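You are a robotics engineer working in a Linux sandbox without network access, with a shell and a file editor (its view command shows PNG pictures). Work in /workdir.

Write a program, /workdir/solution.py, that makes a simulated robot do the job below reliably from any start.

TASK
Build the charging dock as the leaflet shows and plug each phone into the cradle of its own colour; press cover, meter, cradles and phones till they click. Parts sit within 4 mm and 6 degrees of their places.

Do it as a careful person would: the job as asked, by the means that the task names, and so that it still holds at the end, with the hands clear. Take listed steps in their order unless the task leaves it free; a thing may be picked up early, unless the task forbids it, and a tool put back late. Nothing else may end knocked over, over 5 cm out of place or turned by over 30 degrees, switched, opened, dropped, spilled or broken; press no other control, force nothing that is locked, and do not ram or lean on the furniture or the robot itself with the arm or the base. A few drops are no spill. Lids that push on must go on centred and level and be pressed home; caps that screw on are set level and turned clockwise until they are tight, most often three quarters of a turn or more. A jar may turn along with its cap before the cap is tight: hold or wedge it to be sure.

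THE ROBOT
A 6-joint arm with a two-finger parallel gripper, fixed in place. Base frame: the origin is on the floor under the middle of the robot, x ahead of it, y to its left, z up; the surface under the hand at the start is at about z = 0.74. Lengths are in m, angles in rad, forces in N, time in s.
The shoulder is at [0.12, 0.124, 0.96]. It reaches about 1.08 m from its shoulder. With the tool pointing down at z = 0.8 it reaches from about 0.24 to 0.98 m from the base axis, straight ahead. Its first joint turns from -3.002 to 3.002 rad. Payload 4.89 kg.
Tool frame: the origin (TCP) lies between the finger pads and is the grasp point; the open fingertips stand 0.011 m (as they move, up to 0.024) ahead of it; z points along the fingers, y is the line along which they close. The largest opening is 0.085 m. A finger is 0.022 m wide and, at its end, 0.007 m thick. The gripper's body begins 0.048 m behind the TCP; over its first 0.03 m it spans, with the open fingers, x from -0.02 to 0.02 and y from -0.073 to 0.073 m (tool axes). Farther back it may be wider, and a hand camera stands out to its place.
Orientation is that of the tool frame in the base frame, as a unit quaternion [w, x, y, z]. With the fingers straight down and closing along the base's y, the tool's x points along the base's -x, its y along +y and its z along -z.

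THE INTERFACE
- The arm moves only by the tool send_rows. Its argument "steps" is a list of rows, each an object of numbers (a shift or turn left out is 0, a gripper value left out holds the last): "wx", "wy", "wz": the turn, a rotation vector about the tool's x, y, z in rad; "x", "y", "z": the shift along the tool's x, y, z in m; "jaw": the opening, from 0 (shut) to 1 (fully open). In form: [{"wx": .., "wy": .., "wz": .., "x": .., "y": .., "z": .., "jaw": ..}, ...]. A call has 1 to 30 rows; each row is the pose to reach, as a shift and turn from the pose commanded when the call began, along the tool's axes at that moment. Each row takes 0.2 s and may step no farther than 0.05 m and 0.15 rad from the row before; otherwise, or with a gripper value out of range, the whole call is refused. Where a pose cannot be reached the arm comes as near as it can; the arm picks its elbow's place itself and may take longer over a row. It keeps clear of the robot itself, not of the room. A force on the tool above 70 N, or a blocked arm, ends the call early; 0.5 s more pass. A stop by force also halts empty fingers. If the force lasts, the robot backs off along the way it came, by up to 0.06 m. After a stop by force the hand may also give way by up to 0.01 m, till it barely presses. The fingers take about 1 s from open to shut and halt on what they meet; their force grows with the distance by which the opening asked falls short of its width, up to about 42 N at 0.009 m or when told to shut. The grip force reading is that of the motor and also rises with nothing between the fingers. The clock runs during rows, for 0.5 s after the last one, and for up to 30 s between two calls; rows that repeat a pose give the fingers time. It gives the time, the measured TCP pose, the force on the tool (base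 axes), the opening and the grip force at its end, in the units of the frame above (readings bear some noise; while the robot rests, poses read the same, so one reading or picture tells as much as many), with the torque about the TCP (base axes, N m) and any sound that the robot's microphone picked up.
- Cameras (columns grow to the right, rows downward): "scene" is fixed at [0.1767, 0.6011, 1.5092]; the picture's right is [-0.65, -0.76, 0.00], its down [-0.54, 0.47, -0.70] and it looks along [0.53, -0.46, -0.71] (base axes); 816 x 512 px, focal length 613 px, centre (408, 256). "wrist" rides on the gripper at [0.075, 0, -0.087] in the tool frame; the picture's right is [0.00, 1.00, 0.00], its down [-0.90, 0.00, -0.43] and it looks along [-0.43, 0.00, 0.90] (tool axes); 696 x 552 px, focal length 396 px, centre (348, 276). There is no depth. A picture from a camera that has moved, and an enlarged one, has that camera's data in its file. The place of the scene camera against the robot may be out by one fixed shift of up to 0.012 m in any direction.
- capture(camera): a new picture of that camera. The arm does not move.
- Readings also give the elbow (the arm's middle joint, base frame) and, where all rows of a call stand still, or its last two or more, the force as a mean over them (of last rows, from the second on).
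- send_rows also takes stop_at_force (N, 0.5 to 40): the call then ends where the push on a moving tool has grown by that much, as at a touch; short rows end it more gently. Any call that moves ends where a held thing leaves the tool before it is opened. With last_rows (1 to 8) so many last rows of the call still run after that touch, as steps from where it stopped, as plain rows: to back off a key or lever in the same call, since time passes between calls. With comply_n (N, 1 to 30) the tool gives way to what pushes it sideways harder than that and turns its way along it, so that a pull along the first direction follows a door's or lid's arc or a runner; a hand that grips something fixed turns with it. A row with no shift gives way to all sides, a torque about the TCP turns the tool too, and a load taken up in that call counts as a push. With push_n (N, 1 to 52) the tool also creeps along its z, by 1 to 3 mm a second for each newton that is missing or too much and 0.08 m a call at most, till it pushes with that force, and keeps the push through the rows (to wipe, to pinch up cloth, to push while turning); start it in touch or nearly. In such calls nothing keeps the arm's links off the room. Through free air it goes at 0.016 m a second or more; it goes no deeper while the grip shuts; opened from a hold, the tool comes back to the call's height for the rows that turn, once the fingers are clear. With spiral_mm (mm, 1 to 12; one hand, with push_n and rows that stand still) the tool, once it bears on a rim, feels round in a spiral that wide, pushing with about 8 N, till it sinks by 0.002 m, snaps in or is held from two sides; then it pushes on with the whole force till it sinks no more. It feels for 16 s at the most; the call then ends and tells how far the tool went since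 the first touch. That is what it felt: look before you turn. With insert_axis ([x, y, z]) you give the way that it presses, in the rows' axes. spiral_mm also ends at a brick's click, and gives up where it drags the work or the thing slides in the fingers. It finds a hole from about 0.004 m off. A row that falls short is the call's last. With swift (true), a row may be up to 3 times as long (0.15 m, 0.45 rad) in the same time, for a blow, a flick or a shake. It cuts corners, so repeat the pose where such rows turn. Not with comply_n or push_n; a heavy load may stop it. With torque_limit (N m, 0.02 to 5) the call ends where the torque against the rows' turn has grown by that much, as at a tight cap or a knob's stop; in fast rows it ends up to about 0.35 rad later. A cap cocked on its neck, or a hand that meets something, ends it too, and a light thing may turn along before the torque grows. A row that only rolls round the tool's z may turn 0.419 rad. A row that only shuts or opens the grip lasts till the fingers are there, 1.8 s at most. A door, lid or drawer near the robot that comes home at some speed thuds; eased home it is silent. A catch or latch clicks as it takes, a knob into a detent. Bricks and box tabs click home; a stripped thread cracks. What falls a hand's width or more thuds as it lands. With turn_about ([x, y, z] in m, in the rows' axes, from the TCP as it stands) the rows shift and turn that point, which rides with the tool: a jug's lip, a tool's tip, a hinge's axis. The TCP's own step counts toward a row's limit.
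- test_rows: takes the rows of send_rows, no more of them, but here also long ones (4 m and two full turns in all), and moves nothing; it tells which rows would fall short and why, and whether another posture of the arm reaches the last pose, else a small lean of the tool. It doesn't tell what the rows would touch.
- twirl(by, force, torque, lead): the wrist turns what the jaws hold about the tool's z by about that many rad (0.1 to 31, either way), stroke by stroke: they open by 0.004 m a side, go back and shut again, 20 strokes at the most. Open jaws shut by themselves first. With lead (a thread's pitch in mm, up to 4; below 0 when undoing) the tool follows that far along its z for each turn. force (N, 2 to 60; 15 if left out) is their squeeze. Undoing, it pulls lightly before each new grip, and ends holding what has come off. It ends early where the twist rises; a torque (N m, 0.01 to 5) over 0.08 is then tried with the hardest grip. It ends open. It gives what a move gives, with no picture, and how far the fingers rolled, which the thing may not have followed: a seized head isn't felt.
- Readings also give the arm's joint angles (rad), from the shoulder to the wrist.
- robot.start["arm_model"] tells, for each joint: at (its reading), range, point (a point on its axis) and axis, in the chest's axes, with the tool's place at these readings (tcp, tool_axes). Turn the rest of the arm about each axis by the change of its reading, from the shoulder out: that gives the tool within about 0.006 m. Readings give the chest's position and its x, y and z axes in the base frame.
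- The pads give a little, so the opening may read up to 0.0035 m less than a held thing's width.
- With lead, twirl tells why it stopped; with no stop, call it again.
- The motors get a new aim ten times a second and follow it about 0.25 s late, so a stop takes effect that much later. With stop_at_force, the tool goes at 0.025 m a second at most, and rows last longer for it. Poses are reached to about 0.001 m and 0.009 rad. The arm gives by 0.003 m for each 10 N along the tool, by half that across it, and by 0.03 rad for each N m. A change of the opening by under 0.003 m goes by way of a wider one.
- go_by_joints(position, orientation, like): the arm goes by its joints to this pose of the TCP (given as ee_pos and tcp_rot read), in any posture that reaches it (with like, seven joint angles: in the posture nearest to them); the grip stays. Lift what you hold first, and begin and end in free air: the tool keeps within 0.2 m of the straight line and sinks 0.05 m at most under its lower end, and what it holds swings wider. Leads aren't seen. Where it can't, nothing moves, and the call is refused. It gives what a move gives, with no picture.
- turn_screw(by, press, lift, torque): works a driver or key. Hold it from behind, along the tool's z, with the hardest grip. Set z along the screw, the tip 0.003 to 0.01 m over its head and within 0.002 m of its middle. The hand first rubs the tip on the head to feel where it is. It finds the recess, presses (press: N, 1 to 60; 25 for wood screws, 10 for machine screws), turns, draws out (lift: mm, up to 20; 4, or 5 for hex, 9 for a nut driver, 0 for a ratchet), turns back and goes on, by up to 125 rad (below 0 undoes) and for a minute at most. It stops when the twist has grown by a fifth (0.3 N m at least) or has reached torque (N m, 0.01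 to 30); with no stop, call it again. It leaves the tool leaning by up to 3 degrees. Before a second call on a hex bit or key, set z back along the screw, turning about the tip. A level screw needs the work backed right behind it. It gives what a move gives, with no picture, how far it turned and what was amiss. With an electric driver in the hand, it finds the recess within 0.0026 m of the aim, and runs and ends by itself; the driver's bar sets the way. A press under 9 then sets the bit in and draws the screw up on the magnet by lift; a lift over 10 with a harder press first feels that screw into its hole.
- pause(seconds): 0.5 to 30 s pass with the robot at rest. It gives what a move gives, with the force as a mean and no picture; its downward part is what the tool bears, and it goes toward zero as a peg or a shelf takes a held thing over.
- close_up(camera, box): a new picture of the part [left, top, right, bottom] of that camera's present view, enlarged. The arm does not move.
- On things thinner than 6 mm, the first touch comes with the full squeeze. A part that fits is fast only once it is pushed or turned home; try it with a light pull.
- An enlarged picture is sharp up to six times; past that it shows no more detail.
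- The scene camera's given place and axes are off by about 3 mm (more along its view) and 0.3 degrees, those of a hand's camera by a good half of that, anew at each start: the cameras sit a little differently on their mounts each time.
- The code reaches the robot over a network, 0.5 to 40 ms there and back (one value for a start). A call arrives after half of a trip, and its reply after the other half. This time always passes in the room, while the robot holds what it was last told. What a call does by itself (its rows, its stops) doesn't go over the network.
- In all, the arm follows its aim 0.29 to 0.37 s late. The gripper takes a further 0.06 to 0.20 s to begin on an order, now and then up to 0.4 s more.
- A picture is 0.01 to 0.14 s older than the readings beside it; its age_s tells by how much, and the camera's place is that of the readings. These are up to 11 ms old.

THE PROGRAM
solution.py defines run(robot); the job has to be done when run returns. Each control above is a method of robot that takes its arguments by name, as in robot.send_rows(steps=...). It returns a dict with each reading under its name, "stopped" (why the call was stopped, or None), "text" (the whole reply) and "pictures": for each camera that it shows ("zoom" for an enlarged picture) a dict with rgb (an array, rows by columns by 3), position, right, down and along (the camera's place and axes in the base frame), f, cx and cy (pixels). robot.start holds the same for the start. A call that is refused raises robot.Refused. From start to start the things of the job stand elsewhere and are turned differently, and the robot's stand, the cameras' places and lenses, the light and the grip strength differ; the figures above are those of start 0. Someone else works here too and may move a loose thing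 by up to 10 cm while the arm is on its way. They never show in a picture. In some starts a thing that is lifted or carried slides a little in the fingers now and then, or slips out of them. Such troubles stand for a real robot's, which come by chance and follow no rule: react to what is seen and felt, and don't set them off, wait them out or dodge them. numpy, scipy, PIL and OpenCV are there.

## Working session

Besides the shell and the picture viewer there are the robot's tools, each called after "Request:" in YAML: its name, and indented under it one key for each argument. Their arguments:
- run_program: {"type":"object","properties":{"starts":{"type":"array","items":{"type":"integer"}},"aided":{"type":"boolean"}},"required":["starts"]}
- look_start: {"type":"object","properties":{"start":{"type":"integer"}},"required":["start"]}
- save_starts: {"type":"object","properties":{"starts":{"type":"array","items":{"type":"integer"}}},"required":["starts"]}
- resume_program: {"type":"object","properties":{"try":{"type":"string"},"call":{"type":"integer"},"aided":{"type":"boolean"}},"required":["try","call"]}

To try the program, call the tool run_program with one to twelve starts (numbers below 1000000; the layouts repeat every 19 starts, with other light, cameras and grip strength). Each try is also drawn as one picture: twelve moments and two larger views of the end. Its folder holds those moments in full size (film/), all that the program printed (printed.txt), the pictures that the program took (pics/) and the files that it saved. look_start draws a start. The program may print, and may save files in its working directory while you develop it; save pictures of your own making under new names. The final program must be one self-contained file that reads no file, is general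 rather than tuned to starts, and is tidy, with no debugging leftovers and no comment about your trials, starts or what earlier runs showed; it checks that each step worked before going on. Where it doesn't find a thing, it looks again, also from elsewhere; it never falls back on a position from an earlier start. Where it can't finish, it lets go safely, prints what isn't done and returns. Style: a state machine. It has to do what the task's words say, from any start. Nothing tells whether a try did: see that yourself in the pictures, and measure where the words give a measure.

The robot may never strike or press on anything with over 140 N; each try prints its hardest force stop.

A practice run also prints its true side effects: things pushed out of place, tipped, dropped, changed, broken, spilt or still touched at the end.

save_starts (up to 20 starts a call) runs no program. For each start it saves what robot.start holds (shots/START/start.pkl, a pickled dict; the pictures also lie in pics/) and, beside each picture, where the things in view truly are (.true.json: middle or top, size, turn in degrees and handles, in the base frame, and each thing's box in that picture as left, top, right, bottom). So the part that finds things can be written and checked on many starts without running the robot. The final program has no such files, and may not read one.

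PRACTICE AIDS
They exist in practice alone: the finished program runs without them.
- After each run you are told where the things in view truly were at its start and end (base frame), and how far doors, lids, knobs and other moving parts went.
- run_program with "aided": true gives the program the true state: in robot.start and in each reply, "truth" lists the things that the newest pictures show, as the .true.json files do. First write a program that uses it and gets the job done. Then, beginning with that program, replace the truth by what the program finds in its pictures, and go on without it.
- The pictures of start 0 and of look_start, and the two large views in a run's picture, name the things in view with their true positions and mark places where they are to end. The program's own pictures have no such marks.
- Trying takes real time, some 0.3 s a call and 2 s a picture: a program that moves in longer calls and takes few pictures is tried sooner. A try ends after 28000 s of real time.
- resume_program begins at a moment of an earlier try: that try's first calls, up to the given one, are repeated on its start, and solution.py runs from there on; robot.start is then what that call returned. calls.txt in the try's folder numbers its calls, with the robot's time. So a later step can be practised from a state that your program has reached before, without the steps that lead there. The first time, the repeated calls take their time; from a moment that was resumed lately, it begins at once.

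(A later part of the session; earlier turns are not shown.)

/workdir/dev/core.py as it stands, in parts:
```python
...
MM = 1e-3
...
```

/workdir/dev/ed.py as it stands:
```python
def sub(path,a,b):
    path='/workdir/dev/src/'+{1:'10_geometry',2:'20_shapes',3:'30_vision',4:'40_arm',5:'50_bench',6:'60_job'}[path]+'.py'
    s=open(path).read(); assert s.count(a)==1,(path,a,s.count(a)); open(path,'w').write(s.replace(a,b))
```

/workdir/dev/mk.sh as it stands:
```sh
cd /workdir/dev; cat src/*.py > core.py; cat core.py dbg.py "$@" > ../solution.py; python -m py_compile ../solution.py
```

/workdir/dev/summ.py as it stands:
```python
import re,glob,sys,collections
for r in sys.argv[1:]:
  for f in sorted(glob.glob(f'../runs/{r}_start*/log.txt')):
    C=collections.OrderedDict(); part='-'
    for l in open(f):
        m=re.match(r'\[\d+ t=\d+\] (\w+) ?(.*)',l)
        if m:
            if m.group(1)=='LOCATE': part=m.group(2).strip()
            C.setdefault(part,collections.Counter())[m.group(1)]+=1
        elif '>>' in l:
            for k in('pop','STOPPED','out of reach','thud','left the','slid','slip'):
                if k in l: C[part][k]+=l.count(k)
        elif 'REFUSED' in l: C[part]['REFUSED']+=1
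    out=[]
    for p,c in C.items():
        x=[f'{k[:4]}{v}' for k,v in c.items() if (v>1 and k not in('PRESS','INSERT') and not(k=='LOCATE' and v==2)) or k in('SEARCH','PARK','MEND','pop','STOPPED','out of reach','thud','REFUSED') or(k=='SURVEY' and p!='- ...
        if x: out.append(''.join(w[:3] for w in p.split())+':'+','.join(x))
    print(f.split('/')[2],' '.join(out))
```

```bash
cd /workdir/dev; export OMP_NUM_THREADS=1; cat > e_tmp.py <<'EOF'
from ed import sub
sub(2,'''    """A kind of thing.  Its frame lies in the middle of its top face; its front is at -y."""
''','''    """A kind of thing.  Its frame lies in the middle of its top face; its front is at -y.

    A part goes down by sink from its first touch to its seat, and then stands out by proud, if that limits the grip.
    """
''')
sub(2,"    sink: float = 0.0\n","    sink: float = 0.0\n    proud: float = math.inf\n")
sub(2,'grip_depth=10 * MM, sink=7.5 * MM,','grip_depth=10 * MM, sink=7.5 * MM, proud=8.5 * MM,')
sub(5,"kind.height - kind.sink - 2 * MM) if part.holder","kind.proud - 2 * MM) if part.holder")
sub(6,'''        fingers_fit = self.grip.depth < kind.height - kind.sink
        gripped = fingers_fit and (''','''        gripped = self.grip.depth < kind.proud and (''')
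EOF
python e_tmp.py; sh mk.sh; awk 'length>120{print FILENAME":"FNR": "length}' src/*.py; cat t_plan.py | head -30; (timeout 560 python t_plan.py 19 20 21 22 23 24 25 26 27 > /tmp/a.txt 2>&1 & timeout 560 python t_plan.py 28 29 30 31 32 33 34 35 36 37 > /tmp/b.txt 2>&1; wait); cut -c1-260 /tmp/a.txt /tmp/b.txt
```

```text
from data import *
from mont import mont
import sys,time
for s in map(int,sys.argv[1:]):
    views,T,st=load(s); w=white_of(views)
    for v in views: v.white=w
    K=Kinematics(st); b=Bench(K); t0=time.time()
    b.take_stock(views)
    line=f'{s} ({time.time()-t0:.0f}s) missing {[t.name for t in b.things if not t.known]} board {b.board.frame[:2,3]} {yaw_of(b.board.frame)/DEG:.1f}' if b.board.known else f'{s} no board'
    for t in b.things:
        n={'dock':'dock base','cover':'module cover','meter':'current meter'}.get(t.name,t.name.replace('phone','mended phone'))
        if n in T and t.known:
            e=np.linalg.norm((t.frame-T[n][0])[:3,3])*1000; a=wrap(yaw_of(t.frame)-yaw_of(T[n][0])); a=math.asin(math.sin(a)) if t.kind.symmetric else a
            if e>6 or abs(a)>.05: line+=f' BAD {t.name} {e:.0f} {a/DEG:.0f}'
    pickle.dump(b,open(f'/tmp/bench{s}.pkl','wb'))
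    t0=time.time()
    for p in b.parts:
        if not p.known: continue
        r=b.choose_grip(p)
        if r is None: line+=f'\n    {p.name}: NO GRIP at {p.frame[:2,3]} yaw {yaw_of(p.frame)/DEG:.0f}'; p.put(b.place_of(p),b.dock); continue
        g,flip=r; place=b.place_of(p)@flip; tool=g.tool_for(p.frame); yaw,lean=split_turn(tool)
        c=apply(inverse(g.hold),(0,0,fingertip(g.width)-p.kind.grip_depth/2))
        if abs(lean).max()>.01 or np.hypot(*c[:2])>.001 or g.width<.01: line+=f'\n    {p.name}: w {g.width*1000:.0f} yaw {yaw/DEG:.0f} lean {lean[:2]} shift {c[:2]*1000}'
        p.put(place,b.dock)
    print(line,f'\n    plan {time.time()-t0:.0f}s',flush=True)
    line=''
    for stage in range(5):
        for p in b.phones[stage+1:]: p.put(np.eye(4)@pose((0,0,-1)),b.phone_rack)
        for p in b.phones[:stage+1]: p.put(b.place_of(p),b.dock)
        line+=f' {len(b.pokes(b.phones[stage].base))}/{len(b.pokes(b.phones[stage]))}'
19 (18s) missing [] board [0.93 0.2 ] 0.9
    yellow cradle: w 22 yaw -3 lean [ 0.26 -0.  ] shift [0. 0.]
    blue phone: w 72 yaw -1 lean [ 0.   -0.13] shift [-0.  0.]
    yellow phone: w 72 yaw -1 lean [ 0.   -0.13] shift [-0.  0.] 
    plan 5s
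    pokes  15/12 15/12 15/12 15/12 15/12 cover 10 meter 3
20 (20s) missing [] board [0.87 0.18] 0.4 BAD green phone 2 -180
    cover: w 64 yaw -87 lean [-0.   -0.13] shift [-0.  0.]
    purple cradle: w 22 yaw -11 lean [ 0.   -0.26] shift [-0.  0.] 
    plan 4s
    pokes  10/9 10/9 13/9 13/12 11/12 cover 8 meter 3
21 (24s) missing [] board [0.78 0.31] 1.1
    green cradle: w 22 yaw 22 lean [-0.  0.] shift [ 0. 27.] 
    plan 5s
    pokes  16/9 16/9 16/9 16/9 16/9 cover 6 meter 1
22 (19s) missing [] board [ 0.88 -0.43] 2.7
    divider 5: w 70 yaw 9 lean [-0.   -0.13] shift [0. 0.]
    divider 6: w 70 yaw 9 lean [-0.   -0.26] shift [0. 0.] 
    plan 4s
    pokes  10/12 12/12 12/12 12/12 12/12 cover 10 meter 3
23 (19s) missing [] board [0.98 0.25] 1.0
    power module: w 56 yaw 67 lean [-0.   -0.39] shift [0. 0.]
    purple cradle: w 22 yaw 22 lean [ 0.   -0.13] shift [0. 0.]
    yellow cradle: w 22 yaw 2 lean [ 0.   -0.39] shift [ 0.  13.5] 
    plan 3s
    pokes  16/9 16/9 16/9 16/9 16/9 cover 6 meter 1
24 (23s) missing [] board [0.83 0.09] 0.6
    yellow cradle: w 22 yaw 13 lean [ 0. -0.] shift [ -0.  -13.5] 
    plan 4s
    pokes  13/10 10/9 10/9 10/9 10/9 cover 10 meter 3
25 (18s) missing [] board [0.94 0.2 ] -1.3 BAD green phone 1 180
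    purple cradle: w 22 yaw -15 lean [ 0.   -0.39] shift [0. 0.] 
    plan 4s
    pokes  7/9 7/9 7/9 10/11 10/12 cover 8 meter 3
26 (21s) missing [] board [0.92 0.21] 1.4
    purple cradle: w 22 yaw -22 lean [ 0.   -0.39] shift [0. 0.]
    blue cradle: w 22 yaw -20 lean [ 0.   -0.26] shift [-0.  0.]
    green cradle: w 22 yaw 6 lean [ 0.   -0.65] shift [ 0.  13.5] 
    plan 4s
    pokes  16/12 16/12 15/12 13/12 13/11 cover 10 meter 3
27 (19s) missing [] board [0.93 0.2 ] 1.0 BAD green phone 3 -180
    green cradle: w 22 yaw 0 lean [0. 0.] shift [ 0.  13.5] 
    plan 4s
    pokes  10/9 13/10 13/12 15/12 16/12 cover 8 meter 3
28 (23s) missing [] board [0.79 0.15] -0.5
    blue cradle: w 22 yaw 2 lean [-0. -0.] shift [ -0. -27.] 
    plan 4s
    pokes  16/12 16/12 16/12 16/12 12/12 cover 10 meter 3
29 (21s) missing [] board [0.78 0.25] 0.4 
    plan 4s
    pokes  10/9 13/11 13/12 15/12 16/12 cover 8 meter 3
30 (25s) missing [] board [0.88 0.16] 0.4 BAD green phone 3 -179
    purple cradle: w 22 yaw 7 lean [ 0.   -0.13] shift [ 0. 27.] 
    plan 4s
    pokes  14/12 13/11 13/9 10/9 9/9 cover 10 meter 3
31 (21s) missing [] board [0.89 0.2 ] 0.9
    purple cradle: w 22 yaw -2 lean [ 0.13 -0.  ] shift [0. 0.] 
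    plan 4s
    pokes  16/12 16/12 16/12 14/12 7/11 cover 10 meter 3
32 (21s) missing [] board [0.88 0.15] -0.2 BAD meter 1 -3 
    plan 4s
    pokes  13/9 10/9 10/9 10/9 10/9 cover 10 meter 3
33 (21s) missing [] board [0.88 0.28] -0.6 BAD yellow phone 3 -180 
    plan 4s
    pokes  10/9 10/9 12/9 13/11 11/12 cover 8 meter 3
34 (23s) missing [] board [0.83 0.1 ] 0.5
    red cradle: w 22 yaw 85 lean [ 0. -0.] shift [ -0.  -13.5] 
    plan 4s
    pokes  13/9 10/9 10/9 10/9 10/9 cover 10 meter 3
35 (21s) missing [] board [0.94 0.15] -0.7 
    plan 4s
    pokes  15/12 15/12 15/12 15/12 15/12 cover 10 meter 3
36 (23s) missing [] board [0.84 0.2 ] 0.8 BAD green phone 4 180 
    plan 4s
    pokes  16/10 16/9 16/9 16/9 16/9 cover 6 meter 1
37 (21s) missing [] board [0.78 0.2 ] -0.4 BAD green phone 2 180 BAD red phone 2 180 
    plan 3s
    pokes  10/9 10/9 13/10 13/12 15/12 cover 8 meter 3
```

```bash
cd /workdir/dev; ls ../runs/033_start105 | grep -v '^m[0-9]\|^state' ; ls ../runs/033_start105/film
```

```text
calls.txt
film
film.png
log.txt
measures.pkl
pics
printed.txt
solution.py
00_0s.png
01_48s.png
02_84s.png
03_109s.png
04_137s.png
05_172s.png
06_226s.png
07_283s.png
08_354s.png
09_438s.png
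10_575s.png
11_698s.png
```

Request:
run_program:
  starts: [114,115,116,117,118,119,120,121,122,123]

```text
start 114: the program ran to its end; ended at 699 s after 396 calls; force stops 0; side effects: none; picture: runs/035_start114/film.png
truly, at the start (base frame, m): dock base middle [0.571, 0.254, 0.752], turned 174.0 degrees; power module middle [0.802, 0.115, 0.756], turned 114.0 degrees; divider middle [0.635, -0.101, 0.787], turned -21.0 degrees; divider middle [0.667, -0.113, 0.787], turned -21.0 degrees; divider middle [0.697, -0.125, 0.787], turned -21.0 degrees; divider middle [0.727, -0.136, 0.787], turned -21.0 degrees; divider middle [0.754, -0.146, 0.787], turned -21.0 degrees; divider middle [0.784, -0.158, 0.787], turned -21.0 degrees; module cover middle [0.676, 0.079, 0.756], turned 67.0 degrees; current meter middle [0.798, 0.001, 0.75], turned 19.0 degrees; red cradle middle [0.544, 0.098, 0.754], turned -103.0 degrees; red mended phone middle [0.764, 0.488, 0.822], turned 179.0 degrees; yellow cradle middle [0.799, 0.398, 0.756], turned -93.0 degrees; yellow mended phone middle [0.844, 0.486, 0.822], turned 179.0 degrees; green cradle middle [0.877, -0.012, 0.756], turned -130.0 degrees; green mended phone middle [0.684, 0.489, 0.822], turned 179.0 degrees
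truly, at the end (base frame, m): dock base middle [0.57, 0.254, 0.752], turned 174.0 degrees; divider middle [0.635, -0.101, 0.787], turned -21.0 degrees; divider middle [0.667, -0.113, 0.787], turned -21.0 degrees; divider middle [0.6, 0.147, 0.744], turned -180.0 degrees; divider middle [0.581, 0.253, 0.789], turned -6.0 degrees; divider middle [0.541, 0.257, 0.789], turned -6.0 degrees; divider middle [0.499, 0.262, 0.789], turned -6.0 degrees; module cover middle [0.453, 0.266, 0.776], turned 174.0 degrees; current meter middle [0.453, 0.266, 0.792], turned 174.0 degrees; red cradle middle [0.689, 0.242, 0.772], turned -6.0 degrees; red mended phone middle [0.764, 0.488, 0.822], turned 179.0 degrees; yellow cradle middle [0.647, 0.246, 0.772], turned -6.0 degrees; yellow mended phone middle [0.844, 0.486, 0.822], turned 179.0 degrees; green cradle middle [0.605, 0.25, 0.771], turned -6.0 degrees; green mended phone middle [0.684, 0.489, 0.822], turned 179.0 degrees; blue cradle middle [0.563, 0.255, 0.771], turned 174.0 degrees
Not done: divider 4, divider 5, divider 6, purple phone, blue phone, green phone, yellow phone, red phone

start 115: the program ran to its end; ended at 730 s after 514 calls; force stops 0; side effects: none; picture: runs/035_start115/film.png
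truly, at the start (base frame, m): dock base middle [0.64, 0.195, 0.753], turned -90.0 degrees; power module middle [0.78, 0.12, 0.756], turned 23.0 degrees; divider middle [0.565, -0.121, 0.787], turned 4.0 degrees; divider middle [0.6, -0.118, 0.787], turned 4.0 degrees; divider middle [0.632, -0.116, 0.787], turned 4.0 degrees; divider middle [0.664, -0.114, 0.787], turned 4.0 degrees; divider middle [0.693, -0.113, 0.787], turned 4.0 degrees; divider middle [0.725, -0.111, 0.787], turned 4.0 degrees; module cover middle [0.577, -0.023, 0.756], turned -87.0 degrees; current meter middle [0.649, -0.003, 0.75], turned 169.0 degrees; red cradle middle [0.816, 0.33, 0.756], turned -5.0 degrees; red mended phone middle [0.622, 0.499, 0.821], turned 178.0 degrees; yellow cradle middle [0.507, 0.397, 0.754], turned 126.0 degrees; yellow mended phone middle [0.701, 0.497, 0.822], turned 178.0 degrees; green cradle middle [0.423, 0.184, 0.754], turned -172.0 degrees; green mended phone middle [0.542, 0.501, 0.821], turned 178.0 degrees
truly, at the end (base frame, m): dock base middle [0.639, 0.195, 0.753], turned -90.0 degrees; divider middle [0.64, 0.125, 0.79], turned -90.0 degrees; divider middle [0.64, 0.166, 0.79], turned 90.0 degrees; divider middle [0.639, 0.209, 0.79], turned 90.0 degrees; divider middle [0.639, 0.248, 0.79], turned 90.0 degrees; divider middle [0.64, 0.291, 0.79], turned 90.0 degrees; divider middle [0.639, 0.335, 0.79], turned 90.0 degrees; module cover middle [0.639, 0.077, 0.778], turned -90.0 degrees; current meter middle [0.639, 0.077, 0.794], turned -90.0 degrees; red cradle middle [0.639, 0.314, 0.772], turned -90.0 degrees; red mended phone middle [0.639, 0.314, 0.84], turned -90.0 degrees; yellow cradle middle [0.639, 0.272, 0.772], turned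 90.0 degrees; yellow mended phone middle [0.639, 0.272, 0.84], turned -90.0 degrees; green cradle middle [0.639, 0.23, 0.772], turned -90.0 degrees; green mended phone middle [0.639, 0.23, 0.84], turned -90.0 degrees; blue cradle middle [0.639, 0.188, 0.772], turned -90.0 degrees
The dock is built and the phones are plugged in.

start 116: the program ran to its end; ended at 701 s after 514 calls; force stops 0; side effects: none; picture: runs/035_start116/film.png
truly, at the start (base frame, m): dock base middle [0.457, 0.2, 0.752], turned 5.0 degrees; power module middle [0.72, -0.091, 0.755], turned 177.0 degrees; divider middle [0.451, -0.068, 0.786], turned 35.0 degrees; divider middle [0.48, -0.048, 0.786], turned 35.0 degrees; divider middle [0.506, -0.029, 0.786], turned 35.0 degrees; divider middle [0.529, -0.013, 0.787], turned 35.0 degrees; divider middle [0.555, 0.006, 0.787], turned 35.0 degrees; divider middle [0.581, 0.024, 0.787], turned 35.0 degrees; module cover middle [0.721, 0.151, 0.756], turned -61.0 degrees; current meter middle [0.633, 0.313, 0.75], turned 95.0 degrees; red cradle middle [0.719, 0.304, 0.756], turned 166.0 degrees; red mended phone middle [0.568, 0.601, 0.822], turned 165.0 degrees; yellow cradle middle [0.516, 0.384, 0.756], turned 177.0 degrees; yellow mended phone middle [0.646, 0.58, 0.822], turned 165.0 degrees; green cradle middle [0.828, 0.051, 0.754], turned 111.0 degrees; green mended phone middle [0.491, 0.621, 0.822], turned 165.0 degrees
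truly, at the end (base frame, m): dock base middle [0.455, 0.199, 0.752], turned 5.0 degrees; divider middle [0.525, 0.206, 0.79], turned 5.0 degrees; divider middle [0.481, 0.202, 0.789], turned 5.0 degrees; divider middle [0.44, 0.197, 0.789], turned 5.0 degrees; divider middle [0.397, 0.193, 0.789], turned 5.0 degrees; divider middle [0.357, 0.19, 0.788], turned 5.0 degrees; divider middle [0.316, 0.186, 0.788], turned 5.0 degrees; module cover middle [0.573, 0.21, 0.778], turned 5.0 degrees; current meter middle [0.573, 0.21, 0.794], turned 5.0 degrees; red cradle middle [0.337, 0.188, 0.77], turned -175.0 degrees; red mended phone middle [0.336, 0.188, 0.838], turned 5.0 degrees; yellow cradle middle [0.379, 0.192, 0.771], turned -175.0 degrees; yellow mended phone middle [0.378, 0.192, 0.839], turned 5.0 degrees; green cradle middle [0.42, 0.196, 0.771], turned -175.0 degrees; green mended phone middle [0.42, 0.196, 0.839], turned 5.0 degrees; blue cradle middle [0.462, 0.2, 0.771], turned 5.0 degrees
The dock is built and the phones are plugged in.

start 117: the program ran to its end; ended at 719 s after 499 calls; force stops 0; side effects: none; picture: runs/035_start117/film.png
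truly, at the start (base frame, m): dock base middle [0.663, -0.353, 0.753], turned -91.0 degrees; power module middle [0.817, -0.433, 0.756], turned -14.0 degrees; divider middle [0.523, -0.718, 0.786], turned 9.0 degrees; divider middle [0.558, -0.712, 0.786], turned 9.0 degrees; divider middle [0.59, -0.707, 0.786], turned 9.0 degrees; divider middle [0.618, -0.703, 0.787], turned 9.0 degrees; divider middle [0.65, -0.698, 0.787], turned 9.0 degrees; divider middle [0.681, -0.693, 0.787], turned 9.0 degrees; module cover middle [0.5, -0.474, 0.754], turned 32.0 degrees; current meter middle [0.709, -0.569, 0.75], turned -1.0 degrees; red cradle middle [0.52, -0.248, 0.754], turned -163.0 degrees; red mended phone middle [0.68, -0.125, 0.822], turned 177.0 degrees; yellow cradle middle [0.506, -0.093, 0.754], turned 43.0 degrees; yellow mended phone middle [0.76, -0.129, 0.822], turned 177.0 degrees; green cradle middle [0.597, -0.583, 0.756], turned -86.0 degrees; green mended phone middle [0.6, -0.122, 0.822], turned 177.0 degrees
truly, at the end (base frame, m): dock base middle [0.663, -0.353, 0.753], turned -91.0 degrees; divider middle [0.664, -0.215, 0.79], turned -91.0 degrees; divider middle [0.664, -0.255, 0.79], turned -91.0 degrees; divider middle [0.663, -0.297, 0.79], turned -91.0 degrees; divider middle [0.663, -0.339, 0.79], turned -91.0 degrees; divider middle [0.662, -0.381, 0.79], turned -91.0 degrees; divider middle [0.661, -0.423, 0.79], turned -91.0 degrees; module cover middle [0.661, -0.471, 0.778], turned -91.0 degrees; current meter middle [0.661, -0.471, 0.794], turned -91.0 degrees; red cradle middle [0.664, -0.234, 0.772], turned -91.0 degrees; red mended phone middle [0.664, -0.234, 0.84], turned -91.0 degrees; yellow cradle middle [0.664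, -0.276, 0.772], turned 89.0 degrees; yellow mended phone middle [0.664, -0.276, 0.84], turned -91.0 degrees; green cradle middle [0.663, -0.318, 0.772], turned -91.0 degrees; green mended phone middle [0.663, -0.318, 0.84], turned -91.0 degrees; blue cradle middle [0.662, -0.36, 0.772], turned 89.0 degrees
The dock is built and the phones are plugged in.

start 118: the program ran to its end; ended at 674 s after 477 calls; force stops 0; side effects: none; picture: runs/035_start118/film.png
truly, at the start (base frame, m): dock base middle [0.649, 0.269, 0.752], turned 13.0 degrees; power module middle [0.903, 0.512, 0.756], turned 67.0 degrees; divider middle [0.554, -0.09, 0.785], turned 19.0 degrees; divider middle [0.588, -0.078, 0.785], turned 19.0 degrees; divider middle [0.618, -0.068, 0.786], turned 19.0 degrees; divider middle [0.645, -0.059, 0.786], turned 19.0 degrees; divider middle [0.675, -0.048, 0.787], turned 19.0 degrees; divider middle [0.706, -0.038, 0.787], turned 19.0 degrees; module cover middle [0.861, 0.058, 0.756], turned 152.0 degrees; current meter middle [0.696, 0.102, 0.75], turned -161.0 degrees; red cradle middle [0.91, 0.186, 0.756], turned -10.0 degrees; red mended phone middle [0.692, 0.449, 0.821], turned 175.0 degrees; yellow cradle middle [0.857, 0.601, 0.756], turned -88.0 degrees; yellow mended phone middle [0.772, 0.441, 0.822], turned 175.0 degrees; green cradle middle [0.875, -0.068, 0.756], turned -155.0 degrees; green mended phone middle [0.613, 0.456, 0.821], turned 175.0 degrees
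truly, at the end (base frame, m): dock base middle [0.648, 0.269, 0.752], turned 13.0 degrees; divider middle [0.716, 0.285, 0.79], turned 13.0 degrees; divider middle [0.673, 0.275, 0.789], turned 13.0 degrees; divider middle [0.634, 0.267, 0.789], turned 13.0 degrees; divider middle [0.593, 0.257, 0.789], turned 13.0 degrees; divider middle [0.551, 0.247, 0.788], turned 13.0 degrees; divider middle [0.511, 0.239, 0.788], turned 12.0 degrees; module cover middle [0.763, 0.295, 0.778], turned 13.0 degrees; current meter middle [0.763, 0.295, 0.794], turned 13.0 degrees; red cradle middle [0.532, 0.243, 0.77], turned 13.0 degrees; red mended phone middle [0.532, 0.243, 0.838], turned 13.0 degrees; yellow cradle middle [0.573, 0.252, 0.771], turned -167.0 degrees; yellow mended phone middle [0.573, 0.252, 0.839], turned 13.0 degrees; green cradle middle [0.614, 0.262, 0.771], turned -167.0 degrees; green mended phone middle [0.614, 0.261, 0.839], turned 13.0 degrees; blue cradle middle [0.655, 0.271, 0.771], turned -167.0 degrees
The dock is built and the phones are plugged in.

start 119: the program ran to its end; ended at 743 s after 508 calls; force stops 0; side effects: none; picture: runs/035_start119/film.png
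truly, at the start (base frame, m): dock base middle [0.59, 0.095, 0.753], turned -90.0 degrees; power module middle [0.715, 0.031, 0.756], turned -101.0 degrees; divider middle [0.596, -0.213, 0.787], turned 22.0 degrees; divider middle [0.628, -0.2, 0.787], turned 22.0 degrees; divider middle [0.658, -0.189, 0.787], turned 22.0 degrees; divider middle [0.688, -0.177, 0.787], turned 22.0 degrees; divider middle [0.715, -0.166, 0.787], turned 22.0 degrees; divider middle [0.745, -0.154, 0.787], turned 22.0 degrees; module cover middle [0.758, -0.043, 0.756], turned 111.0 degrees; current meter middle [0.789, 0.177, 0.75], turned -30.0 degrees; red cradle middle [0.392, 0.157, 0.754], turned 47.0 degrees; red mended phone middle [0.581, 0.375, 0.821], turned 171.0 degrees; yellow cradle middle [0.758, 0.417, 0.756], turned -76.0 degrees; yellow mended phone middle [0.66, 0.363, 0.822], turned 171.0 degrees; green cradle middle [0.705, 0.145, 0.756], turned 24.0 degrees; green mended phone middle [0.502, 0.387, 0.821], turned 171.0 degrees
truly, at the end (base frame, m): dock base middle [0.589, 0.095, 0.753], turned -90.0 degrees; divider middle [0.589, 0.025, 0.79], turned -90.0 degrees; divider middle [0.589, 0.067, 0.79], turned -90.0 degrees; divider middle [0.589, 0.109, 0.79], turned -90.0 degrees; divider middle [0.589, 0.151, 0.79], turned 90.0 degrees; divider middle [0.589, 0.196, 0.79], turned 90.0 degrees; divider middle [0.588, 0.233, 0.79], turned 90.0 degrees; module cover middle [0.589, -0.023, 0.778], turned -90.0 degrees; current meter middle [0.589, -0.023, 0.794], turned -90.0 degrees; red cradle middle [0.588, 0.214, 0.772], turned 90.0 degrees; red mended phone middle [0.588, 0.214, 0.84], turned -90.0 degrees; yellow cradle middle [0.588, 0.172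, 0.772], turned -90.0 degrees; yellow mended phone middle [0.588, 0.172, 0.84], turned -90.0 degrees; green cradle middle [0.589, 0.13, 0.772], turned 90.0 degrees; green mended phone middle [0.589, 0.13, 0.84], turned -90.0 degrees; blue cradle middle [0.589, 0.088, 0.772], turned -90.0 degrees
The dock is built and the phones are plugged in.

start 120: the program ran to its end; ended at 716 s after 501 calls; force stops 0; side effects: none; picture: runs/035_start120/film.png
truly, at the start (base frame, m): dock base middle [0.69, 0.195, 0.753], turned -90.0 degrees; power module middle [0.527, 0.16, 0.754], turned -98.0 degrees; divider middle [0.636, -0.045, 0.787], turned -16.0 degrees; divider middle [0.67, -0.055, 0.787], turned -16.0 degrees; divider middle [0.701, -0.063, 0.787], turned -16.0 degrees; divider middle [0.731, -0.072, 0.787], turned -16.0 degrees; divider middle [0.759, -0.08, 0.787], turned -16.0 degrees; divider middle [0.79, -0.088, 0.787], turned -16.0 degrees; module cover middle [0.889, -0.096, 0.756], turned 114.0 degrees; current meter middle [0.823, -0.216, 0.748], turned 5.0 degrees; red cradle middle [0.873, 0.082, 0.756], turned -15.0 degrees; red mended phone middle [0.638, 0.437, 0.821], turned -179.0 degrees; yellow cradle middle [0.871, 0.289, 0.756], turned -66.0 degrees; yellow mended phone middle [0.718, 0.438, 0.822], turned -179.0 degrees; green cradle middle [0.531, 0.254, 0.754], turned -47.0 degrees; green mended phone middle [0.558, 0.436, 0.821], turned -179.0 degrees
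truly, at the end (base frame, m): dock base middle [0.689, 0.195, 0.753], turned -90.0 degrees; divider middle [0.689, 0.338, 0.79], turned 90.0 degrees; divider middle [0.69, 0.293, 0.79], turned 90.0 degrees; divider middle [0.689, 0.251, 0.79], turned 90.0 degrees; divider middle [0.689, 0.209, 0.79], turned 90.0 degrees; divider middle [0.69, 0.167, 0.79], turned 90.0 degrees; divider middle [0.69, 0.123, 0.79], turned -90.0 degrees; module cover middle [0.689, 0.077, 0.778], turned -90.0 degrees; current meter middle [0.689, 0.077, 0.794], turned -90.0 degrees; red cradle middle [0.689, 0.314, 0.772], turned -90.0 degrees; red mended phone middle [0.689, 0.314, 0.84], turned -90.0 degrees; yellow cradle middle [0.689, 0.272, 0.772], turned -90.0 degrees; yellow mended phone middle [0.689, 0.272, 0.84], turned -90.0 degrees; green cradle middle [0.689, 0.23, 0.772], turned -90.0 degrees; green mended phone middle [0.689, 0.23, 0.84], turned -90.0 degrees; blue cradle middle [0.689, 0.188, 0.772], turned -90.0 degrees
The dock is built and the phones are plugged in.

start 121: the program ran to its end; ended at 731 s after 494 calls; force stops 0; side effects: none; picture: runs/035_start121/film.png
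truly, at the start (base frame, m): dock base middle [0.627, 0.133, 0.753], turned 66.0 degrees; power module middle [0.82, 0.18, 0.756], turned -89.0 degrees; divider middle [0.649, -0.139, 0.787], turned -3.0 degrees; divider middle [0.684, -0.141, 0.787], turned -3.0 degrees; divider middle [0.716, -0.142, 0.787], turned -3.0 degrees; divider middle [0.748, -0.144, 0.787], turned -3.0 degrees; divider middle [0.777, -0.145, 0.787], turned -3.0 degrees; divider middle [0.809, -0.147, 0.787], turned -3.0 degrees; module cover middle [0.835, 0.076, 0.756], turned -61.0 degrees; current meter middle [0.434, -0.008, 0.748], turned -95.0 degrees; red cradle middle [0.811, 0.262, 0.756], turned -77.0 degrees; red mended phone middle [0.633, 0.455, 0.821], turned 167.0 degrees; yellow cradle middle [0.789, 0.391, 0.756], turned 160.0 degrees; yellow mended phone middle [0.711, 0.436, 0.822], turned 167.0 degrees; green cradle middle [0.699, 0.345, 0.756], turned 95.0 degrees; green mended phone middle [0.555, 0.473, 0.821], turned 167.0 degrees
truly, at the end (base frame, m): dock base middle [0.626, 0.133, 0.753], turned 66.0 degrees; divider middle [0.57, 0.007, 0.79], turned 66.0 degrees; divider middle [0.586, 0.044, 0.79], turned 66.0 degrees; divider middle [0.603, 0.083, 0.79], turned 66.0 degrees; divider middle [0.62, 0.12, 0.79], turned 66.0 degrees; divider middle [0.638, 0.162, 0.79], turned 66.0 degrees; divider middle [0.654, 0.197, 0.79], turned 66.0 degrees; module cover middle [0.674, 0.241, 0.778], turned 66.0 degrees; current meter middle [0.674, 0.241, 0.794], turned 65.0 degrees; red cradle middle [0.578, 0.025, 0.772], turned -114.0 degrees; red mended phone middle [0.578, 0.025, 0.84], turned 66.0 degrees; yellow cradle middle [0.595, 0.063, 0.772],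 turned 66.0 degrees; yellow mended phone middle [0.595, 0.063, 0.84], turned 66.0 degrees; green cradle middle [0.612, 0.101, 0.772], turned 66.0 degrees; green mended phone middle [0.612, 0.101, 0.84], turned 66.0 degrees; blue cradle middle [0.629, 0.14, 0.772], turned 66.0 degrees
The dock is built and the phones are plugged in.

start 122: the program ran to its end; ended at 661 s after 478 calls; force stops 0; side effects: none; picture: runs/035_start122/film.png
truly, at the start (base frame, m): dock base middle [0.59, 0.074, 0.752], turned -108.0 degrees; power module middle [0.583, 0.289, 0.755], turned -101.0 degrees; divider middle [0.614, -0.16, 0.787], turned -18.0 degrees; divider middle [0.647, -0.171, 0.787], turned -18.0 degrees; divider middle [0.678, -0.181, 0.787], turned -18.0 degrees; divider middle [0.708, -0.191, 0.787], turned -18.0 degrees; divider middle [0.736, -0.2, 0.787], turned -18.0 degrees; divider middle [0.766, -0.21, 0.787], turned -18.0 degrees; module cover middle [0.793, -0.048, 0.756], turned -27.0 degrees; current meter middle [0.87, -0.143, 0.75], turned -154.0 degrees; red cradle middle [0.83, 0.19, 0.756], turned -96.0 degrees; red mended phone middle [0.635, 0.428, 0.821], turned -165.0 degrees; yellow cradle middle [0.833, 0.295, 0.756], turned 38.0 degrees; yellow mended phone middle [0.712, 0.449, 0.822], turned -165.0 degrees; green cradle middle [0.83, 0.146, 0.756], turned -90.0 degrees; green mended phone middle [0.558, 0.408, 0.821], turned -165.0 degrees
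truly, at the end (base frame, m): dock base middle [0.589, 0.074, 0.752], turned -108.0 degrees; divider middle [0.632, 0.206, 0.79], turned 72.0 degrees; divider middle [0.606, 0.125, 0.789], turned 72.0 degrees; divider middle [0.593, 0.085, 0.789], turned 72.0 degrees; divider middle [0.568, 0.005, 0.789], turned 72.0 degrees; module cover middle [0.553, -0.038, 0.776], turned -108.0 degrees; current meter middle [0.553, -0.039, 0.792], turned -107.0 degrees; red cradle middle [0.626, 0.187, 0.772], turned -108.0 degrees; red mended phone middle [0.625, 0.187, 0.84], turned -108.0 degrees; yellow cradle middle [0.613, 0.147, 0.772], turned 72.0 degrees; yellow mended phone middle [0.612, 0.147, 0.84], turned -108.0 degrees; green cradle middle [0.6, 0.107, 0.771], turned -108.0 degrees; green mended phone middle [0.6, 0.107, 0.839], turned -108.0 degrees; blue cradle middle [0.587, 0.067, 0.771], turned -108.0 degrees; blue mended phone middle [0.587, 0.067, 0.839], turned -108.0 degrees; purple cradle middle [0.574, 0.027, 0.771], turned -108.0 degrees
The dock is built and the phones are plugged in.

start 123: the program ran to its end; ended at 821 s after 543 calls; force stops 0; side effects: none; picture: runs/035_start123/film.png
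truly, at the start (base frame, m): dock base middle [0.427, 0.284, 0.752], turned 0.0 degrees; power module middle [0.384, 0.177, 0.754], turned 37.0 degrees; divider middle [0.512, -0.048, 0.787], turned -29.0 degrees; divider middle [0.542, -0.065, 0.787], turned -29.0 degrees; divider middle [0.57, -0.08, 0.787], turned -29.0 degrees; divider middle [0.598, -0.096, 0.787], turned -29.0 degrees; divider middle [0.624, -0.11, 0.787], turned -29.0 degrees; divider middle [0.652, -0.125, 0.787], turned -29.0 degrees; module cover middle [0.699, 0.143, 0.756], turned 125.0 degrees; current meter middle [0.393, -0.036, 0.748], turned 167.0 degrees; red cradle middle [0.48, 0.114, 0.756], turned -14.0 degrees; red mended phone middle [0.54, 0.419, 0.821], turned 179.0 degrees; yellow cradle middle [0.698, 0.494, 0.756], turned -172.0 degrees; yellow mended phone middle [0.62, 0.419, 0.822], turned 179.0 degrees; green cradle middle [0.555, 0.074, 0.756], turned -142.0 degrees; green mended phone middle [0.46, 0.42, 0.821], turned 179.0 degrees
truly, at the end (base frame, m): dock base middle [0.427, 0.284, 0.752], turned 0.0 degrees; divider middle [0.284, 0.283, 0.788], turned 0.0 degrees; divider middle [0.326, 0.283, 0.788], turned 0.0 degrees; divider middle [0.369, 0.283, 0.789], turned 0.0 degrees; divider middle [0.411, 0.283, 0.789], turned 0.0 degrees; divider middle [0.453, 0.285, 0.789], turned 0.0 degrees; divider middle [0.499, 0.284, 0.79], turned 0.0 degrees; module cover middle [0.544, 0.285, 0.778], turned 1.0 degrees; current meter middle [0.544, 0.285, 0.794], turned 1.0 degrees; red cradle middle [0.308, 0.283, 0.77], turned 1.0 degrees; red mended phone middle [0.307, 0.283, 0.838], turned 1.0 degrees; yellow cradle middle [0.35, 0.283, 0.771], turned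 -179.0 degrees; yellow mended phone middle [0.349, 0.283, 0.839], turned 1.0 degrees; green cradle middle [0.392, 0.284, 0.771], turned 1.0 degrees; green mended phone middle [0.391, 0.284, 0.839], turned 0.0 degrees; blue cradle middle [0.434, 0.284, 0.771], turned 1.0 degrees
The dock is built and the phones are plugged in.
```

```bash
cd /workdir/dev && OMP_NUM_THREADS=1 python summ.py 035 2>&1 | tail -60; ls ../runs/035_start114 | head -30
```

```text
035_start114 met:CHEC2 grecra:GRAS2,CARR2,STOP1,left2,SEAR1 yelcra:GRAS2,PARK1,STOP1 div4:LOCA9,STOP1,thud1,left2,SEAR8
035_start115 powmod:GRAS2,CARR2,STOP1,left2,SEAR1 met:SEAR1,CHEC2 yelcra:SEAR1 purpho:CHEC2 blupho:CHEC2 grepho:CHEC2 yelpho:CHEC2 redpho:CHEC2
035_start116 -:out 2 met:CHEC2 purpho:CHEC2 blupho:CHEC2 grepho:CHEC2 yelpho:CHEC2 redpho:CHEC2
035_start117 met:CHEC2 purpho:CHEC2 blupho:CHEC2 grepho:CHEC2 yelpho:CHEC2 redpho:CHEC2
035_start118 met:CHEC2 purpho:CHEC2 blupho:CHEC2 grepho:CHEC2 yelpho:CHEC2 redpho:CHEC2
035_start119 powmod:SEAR1 met:CHEC2 purpho:CHEC2,pop1 blupho:CHEC2 grepho:CHEC2 yelpho:CHEC2,pop1 redpho:CHEC2
035_start120 met:CHEC2 yelcra:STOP1,left2,SEAR1,CHEC2 purpho:CHEC2 blupho:CHEC2 grepho:CHEC2 yelpho:CHEC2 redpho:CHEC2
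035_start121 met:CHEC2 grecra:SEAR1 purpho:CHEC2 blupho:CHEC2 grepho:CHEC2 yelpho:CHEC2 redpho:CHEC2
035_start122 met:CHEC2 purpho:CHEC2 blupho:CHEC2 grepho:CHEC2 yelpho:CHEC2 redpho:CHEC2
035_start123 cov:GRAS2,CARR2,STOP1,left2 met:CHEC2 purcra:CHEC2 div2:GRAS2,CARR2,STOP1,thud1,left2,SEAR1 div6:SEAR1 purpho:CHEC2 blupho:CHEC2 grepho:CHEC2 yelpho:GRAS2,STOP1,left2,CHEC2 redpho:CHEC2
calls.txt
film
film.png
log.txt
m001_LOCATE_powermodule.jpg
m002_ALIGN_dock.jpg
m003_ALIGN_powermodule.jpg
m004_ALIGN_powermodule.jpg
m005_CHECK_dock.jpg
m006_CHECK_powermodule.jpg
m007_LOCATE_cover.jpg
m008_ALIGN_dock.jpg
m009_ALIGN_cover.jpg
m010_ALIGN_cover.jpg
m011_CHECK_dock.jpg
m012_CHECK_cover.jpg
m013_LOCATE_meter.jpg
m014_ALIGN_dock.jpg
m015_ALIGN_meter.jpg
m016_ALIGN_meter.jpg
m017_CHECK_dock.jpg
m018_CHECK_meter.jpg
m019_CHECK_dock.jpg
m020_CHECK_meter.jpg
m021_LOCATE_purplecradle.jpg
m022_ALIGN_dock.jpg
m023_ALIGN_purplecradle.jpg
m024_ALIGN_purplecradle.jpg
m025_CHECK_dock.jpg
m026_CHECK_purplecradle.jpg
```

```bash
cd /workdir && grep -n "divider 4" runs/035_start114/log.txt | head -5; awk '/LOCATE divider 4/{f=1} f' runs/035_start114/log.txt | cut -c1-220 | head -120
```

```text
296:[292 t=430] LOCATE divider 4
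297:  fit m072 d= divider 4 [ -1.7 1. 0.1 -2.4 -15.2 -1.5] merit 0.94 sup 0.96 seen 0.46
304:  recover divider 4 False divider rack 
305:  recover divider 4 False divider rack 
306:  recover divider 4 False divider rack 
[292 t=430] LOCATE divider 4
  fit m072 d= divider 4 [ -1.7 1. 0.1 -2.4 -15.2 -1.5] merit 0.94 sup 0.96 seen 0.46
  grip w 70 yaw -21 roll 0.00 pitch 0.01 at [ 697.7 -125.2 828.7] up [ 1. -0.1 100. ] 
[294 t=434] GRASP 
  grip 70.0 F 35.5 [0.1 0. 0.3]
[298 t=440] CARRY 
  >> 299 ['heard: thud', 'stopped in row 16: the held thing left the tool; the commanded pose is now the measured one', 'STOPPED stopped in row 16: the held thing left the tool; the commanded pose is now the measured one
[299 t=444] SEARCH 
  recover divider 4 False divider rack 
  recover divider 4 False divider rack 
  recover divider 4 False divider rack 
  recover divider 4 False divider rack 
  recover divider 4 False divider rack 
  rummage divider 4 6 True [599.9 147.2 745.4] [99.9 -0.6 -4.2]
  cpu 20
[311 t=468] LOCATE divider 4
  grip w 70 yaw -178 roll 0.01 pitch 1.62 at [560. 146. 743.7] up [99.9 -0.6 -4.2] 
[311 t=468] SEARCH 
  recover divider 4 False None 
  recover divider 4 False None 
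  recover divider 4 False None 
  recover divider 4 False None 
  recover divider 4 False None 
  recover divider 4 False None 
  rummage divider 4 6 True [599.8 146.6 745.6] [99.8 1.6 -5.8]
  cpu 12
[323 t=501] LOCATE divider 4
  grip w 70 yaw -180 roll -0.03 pitch 1.63 at [559.9 145.7 743.3] up [99.8 1.6 -5.8] 
[323 t=501] SEARCH 
  recover divider 4 False None 
  recover divider 4 False None 
  recover divider 4 False None 
  recover divider 4 False None 
  recover divider 4 False None 
  recover divider 4 False None 
  rummage divider 4 6 True [599.9 146.6 745.3] [99.7 -1. 7.4]
  cpu 13
[335 t=531] LOCATE divider 4
  grip w 70 yaw 2 roll 0.01 pitch 1.50 at [639.8 147.6 748.2] up [99.7 -1. 7.4] 
[335 t=531] SEARCH 
  recover divider 4 False None 
  recover divider 4 False None 
  recover divider 4 False None 
  recover divider 4 False None 
  recover divider 4 False None 
  recover divider 4 False None 
  rummage divider 4 6 True [600.2 146.6 745.5] [99.9 -1.2 3.7]
  cpu 13
[347 t=562] LOCATE divider 4
  grip w 70 yaw 2 roll 0.02 pitch 1.54 at [640.2 147.6 747. ] up [99.9 -1.2 3.7] 
[347 t=562] SEARCH 
  recover divider 4 False None 
  recover divider 4 False None 
  recover divider 4 False None 
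  recover divider 4 False None 
  recover divider 4 False None 
  recover divider 4 False None 
  rummage divider 4 6 True [600.2 146.6 745.3] [99.9 0.8 -4.9]
  cpu 13
[359 t=594] LOCATE divider 4
  grip w 70 yaw -179 roll -0.01 pitch 1.63 at [560.3 145.5 743.4] up [99.9 0.8 -4.9] 
[359 t=594] SEARCH 
  recover divider 4 False None 
  recover divider 4 False None 
  recover divider 4 False None 
  recover divider 4 False None 
  recover divider 4 False None 
  recover divider 4 False None 
  rummage divider 4 6 True [600.1 146.5 745.4] [99.6 1.7 -9.1]
  cpu 13
[371 t=625] LOCATE divider 4
  grip w 70 yaw -180 roll -0.03 pitch 1.67 at [560.3 145.4 741.7] up [99.6 1.7 -9.1] 
[371 t=625] SEARCH 
  recover divider 4 False None 
  recover divider 4 False None 
  recover divider 4 False None 
  recover divider 4 False None 
  recover divider 4 False None 
  recover divider 4 False None 
  rummage divider 4 6 True [600. 146.4 745.3] [99.7 -0.8 7.4]
  cpu 12
[383 t=656] LOCATE divider 4
  grip w 70 yaw 2 roll 0.01 pitch 1.50 at [639.9 147.4 748.2] up [99.7 -0.8 7.4] 
[383 t=656] SEARCH 
  recover divider 4 False None 
  recover divider 4 False None 
  recover divider 4 False None 
  recover divider 4 False None 
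  recover divider 4 False None 
  recover divider 4 False None 
  rummage divider 4 6 True [600.1 146.7 745.2] [99.8 1.3 -5.9]
  cpu 13
[395 t=686] LOCATE divider 4
  grip w 70 yaw -179 roll -0.02 pitch 1.64 at [560.2 145.6 742.9] up [99.8 1.3 -5.9] 
[395 t=686] FINISH 
```

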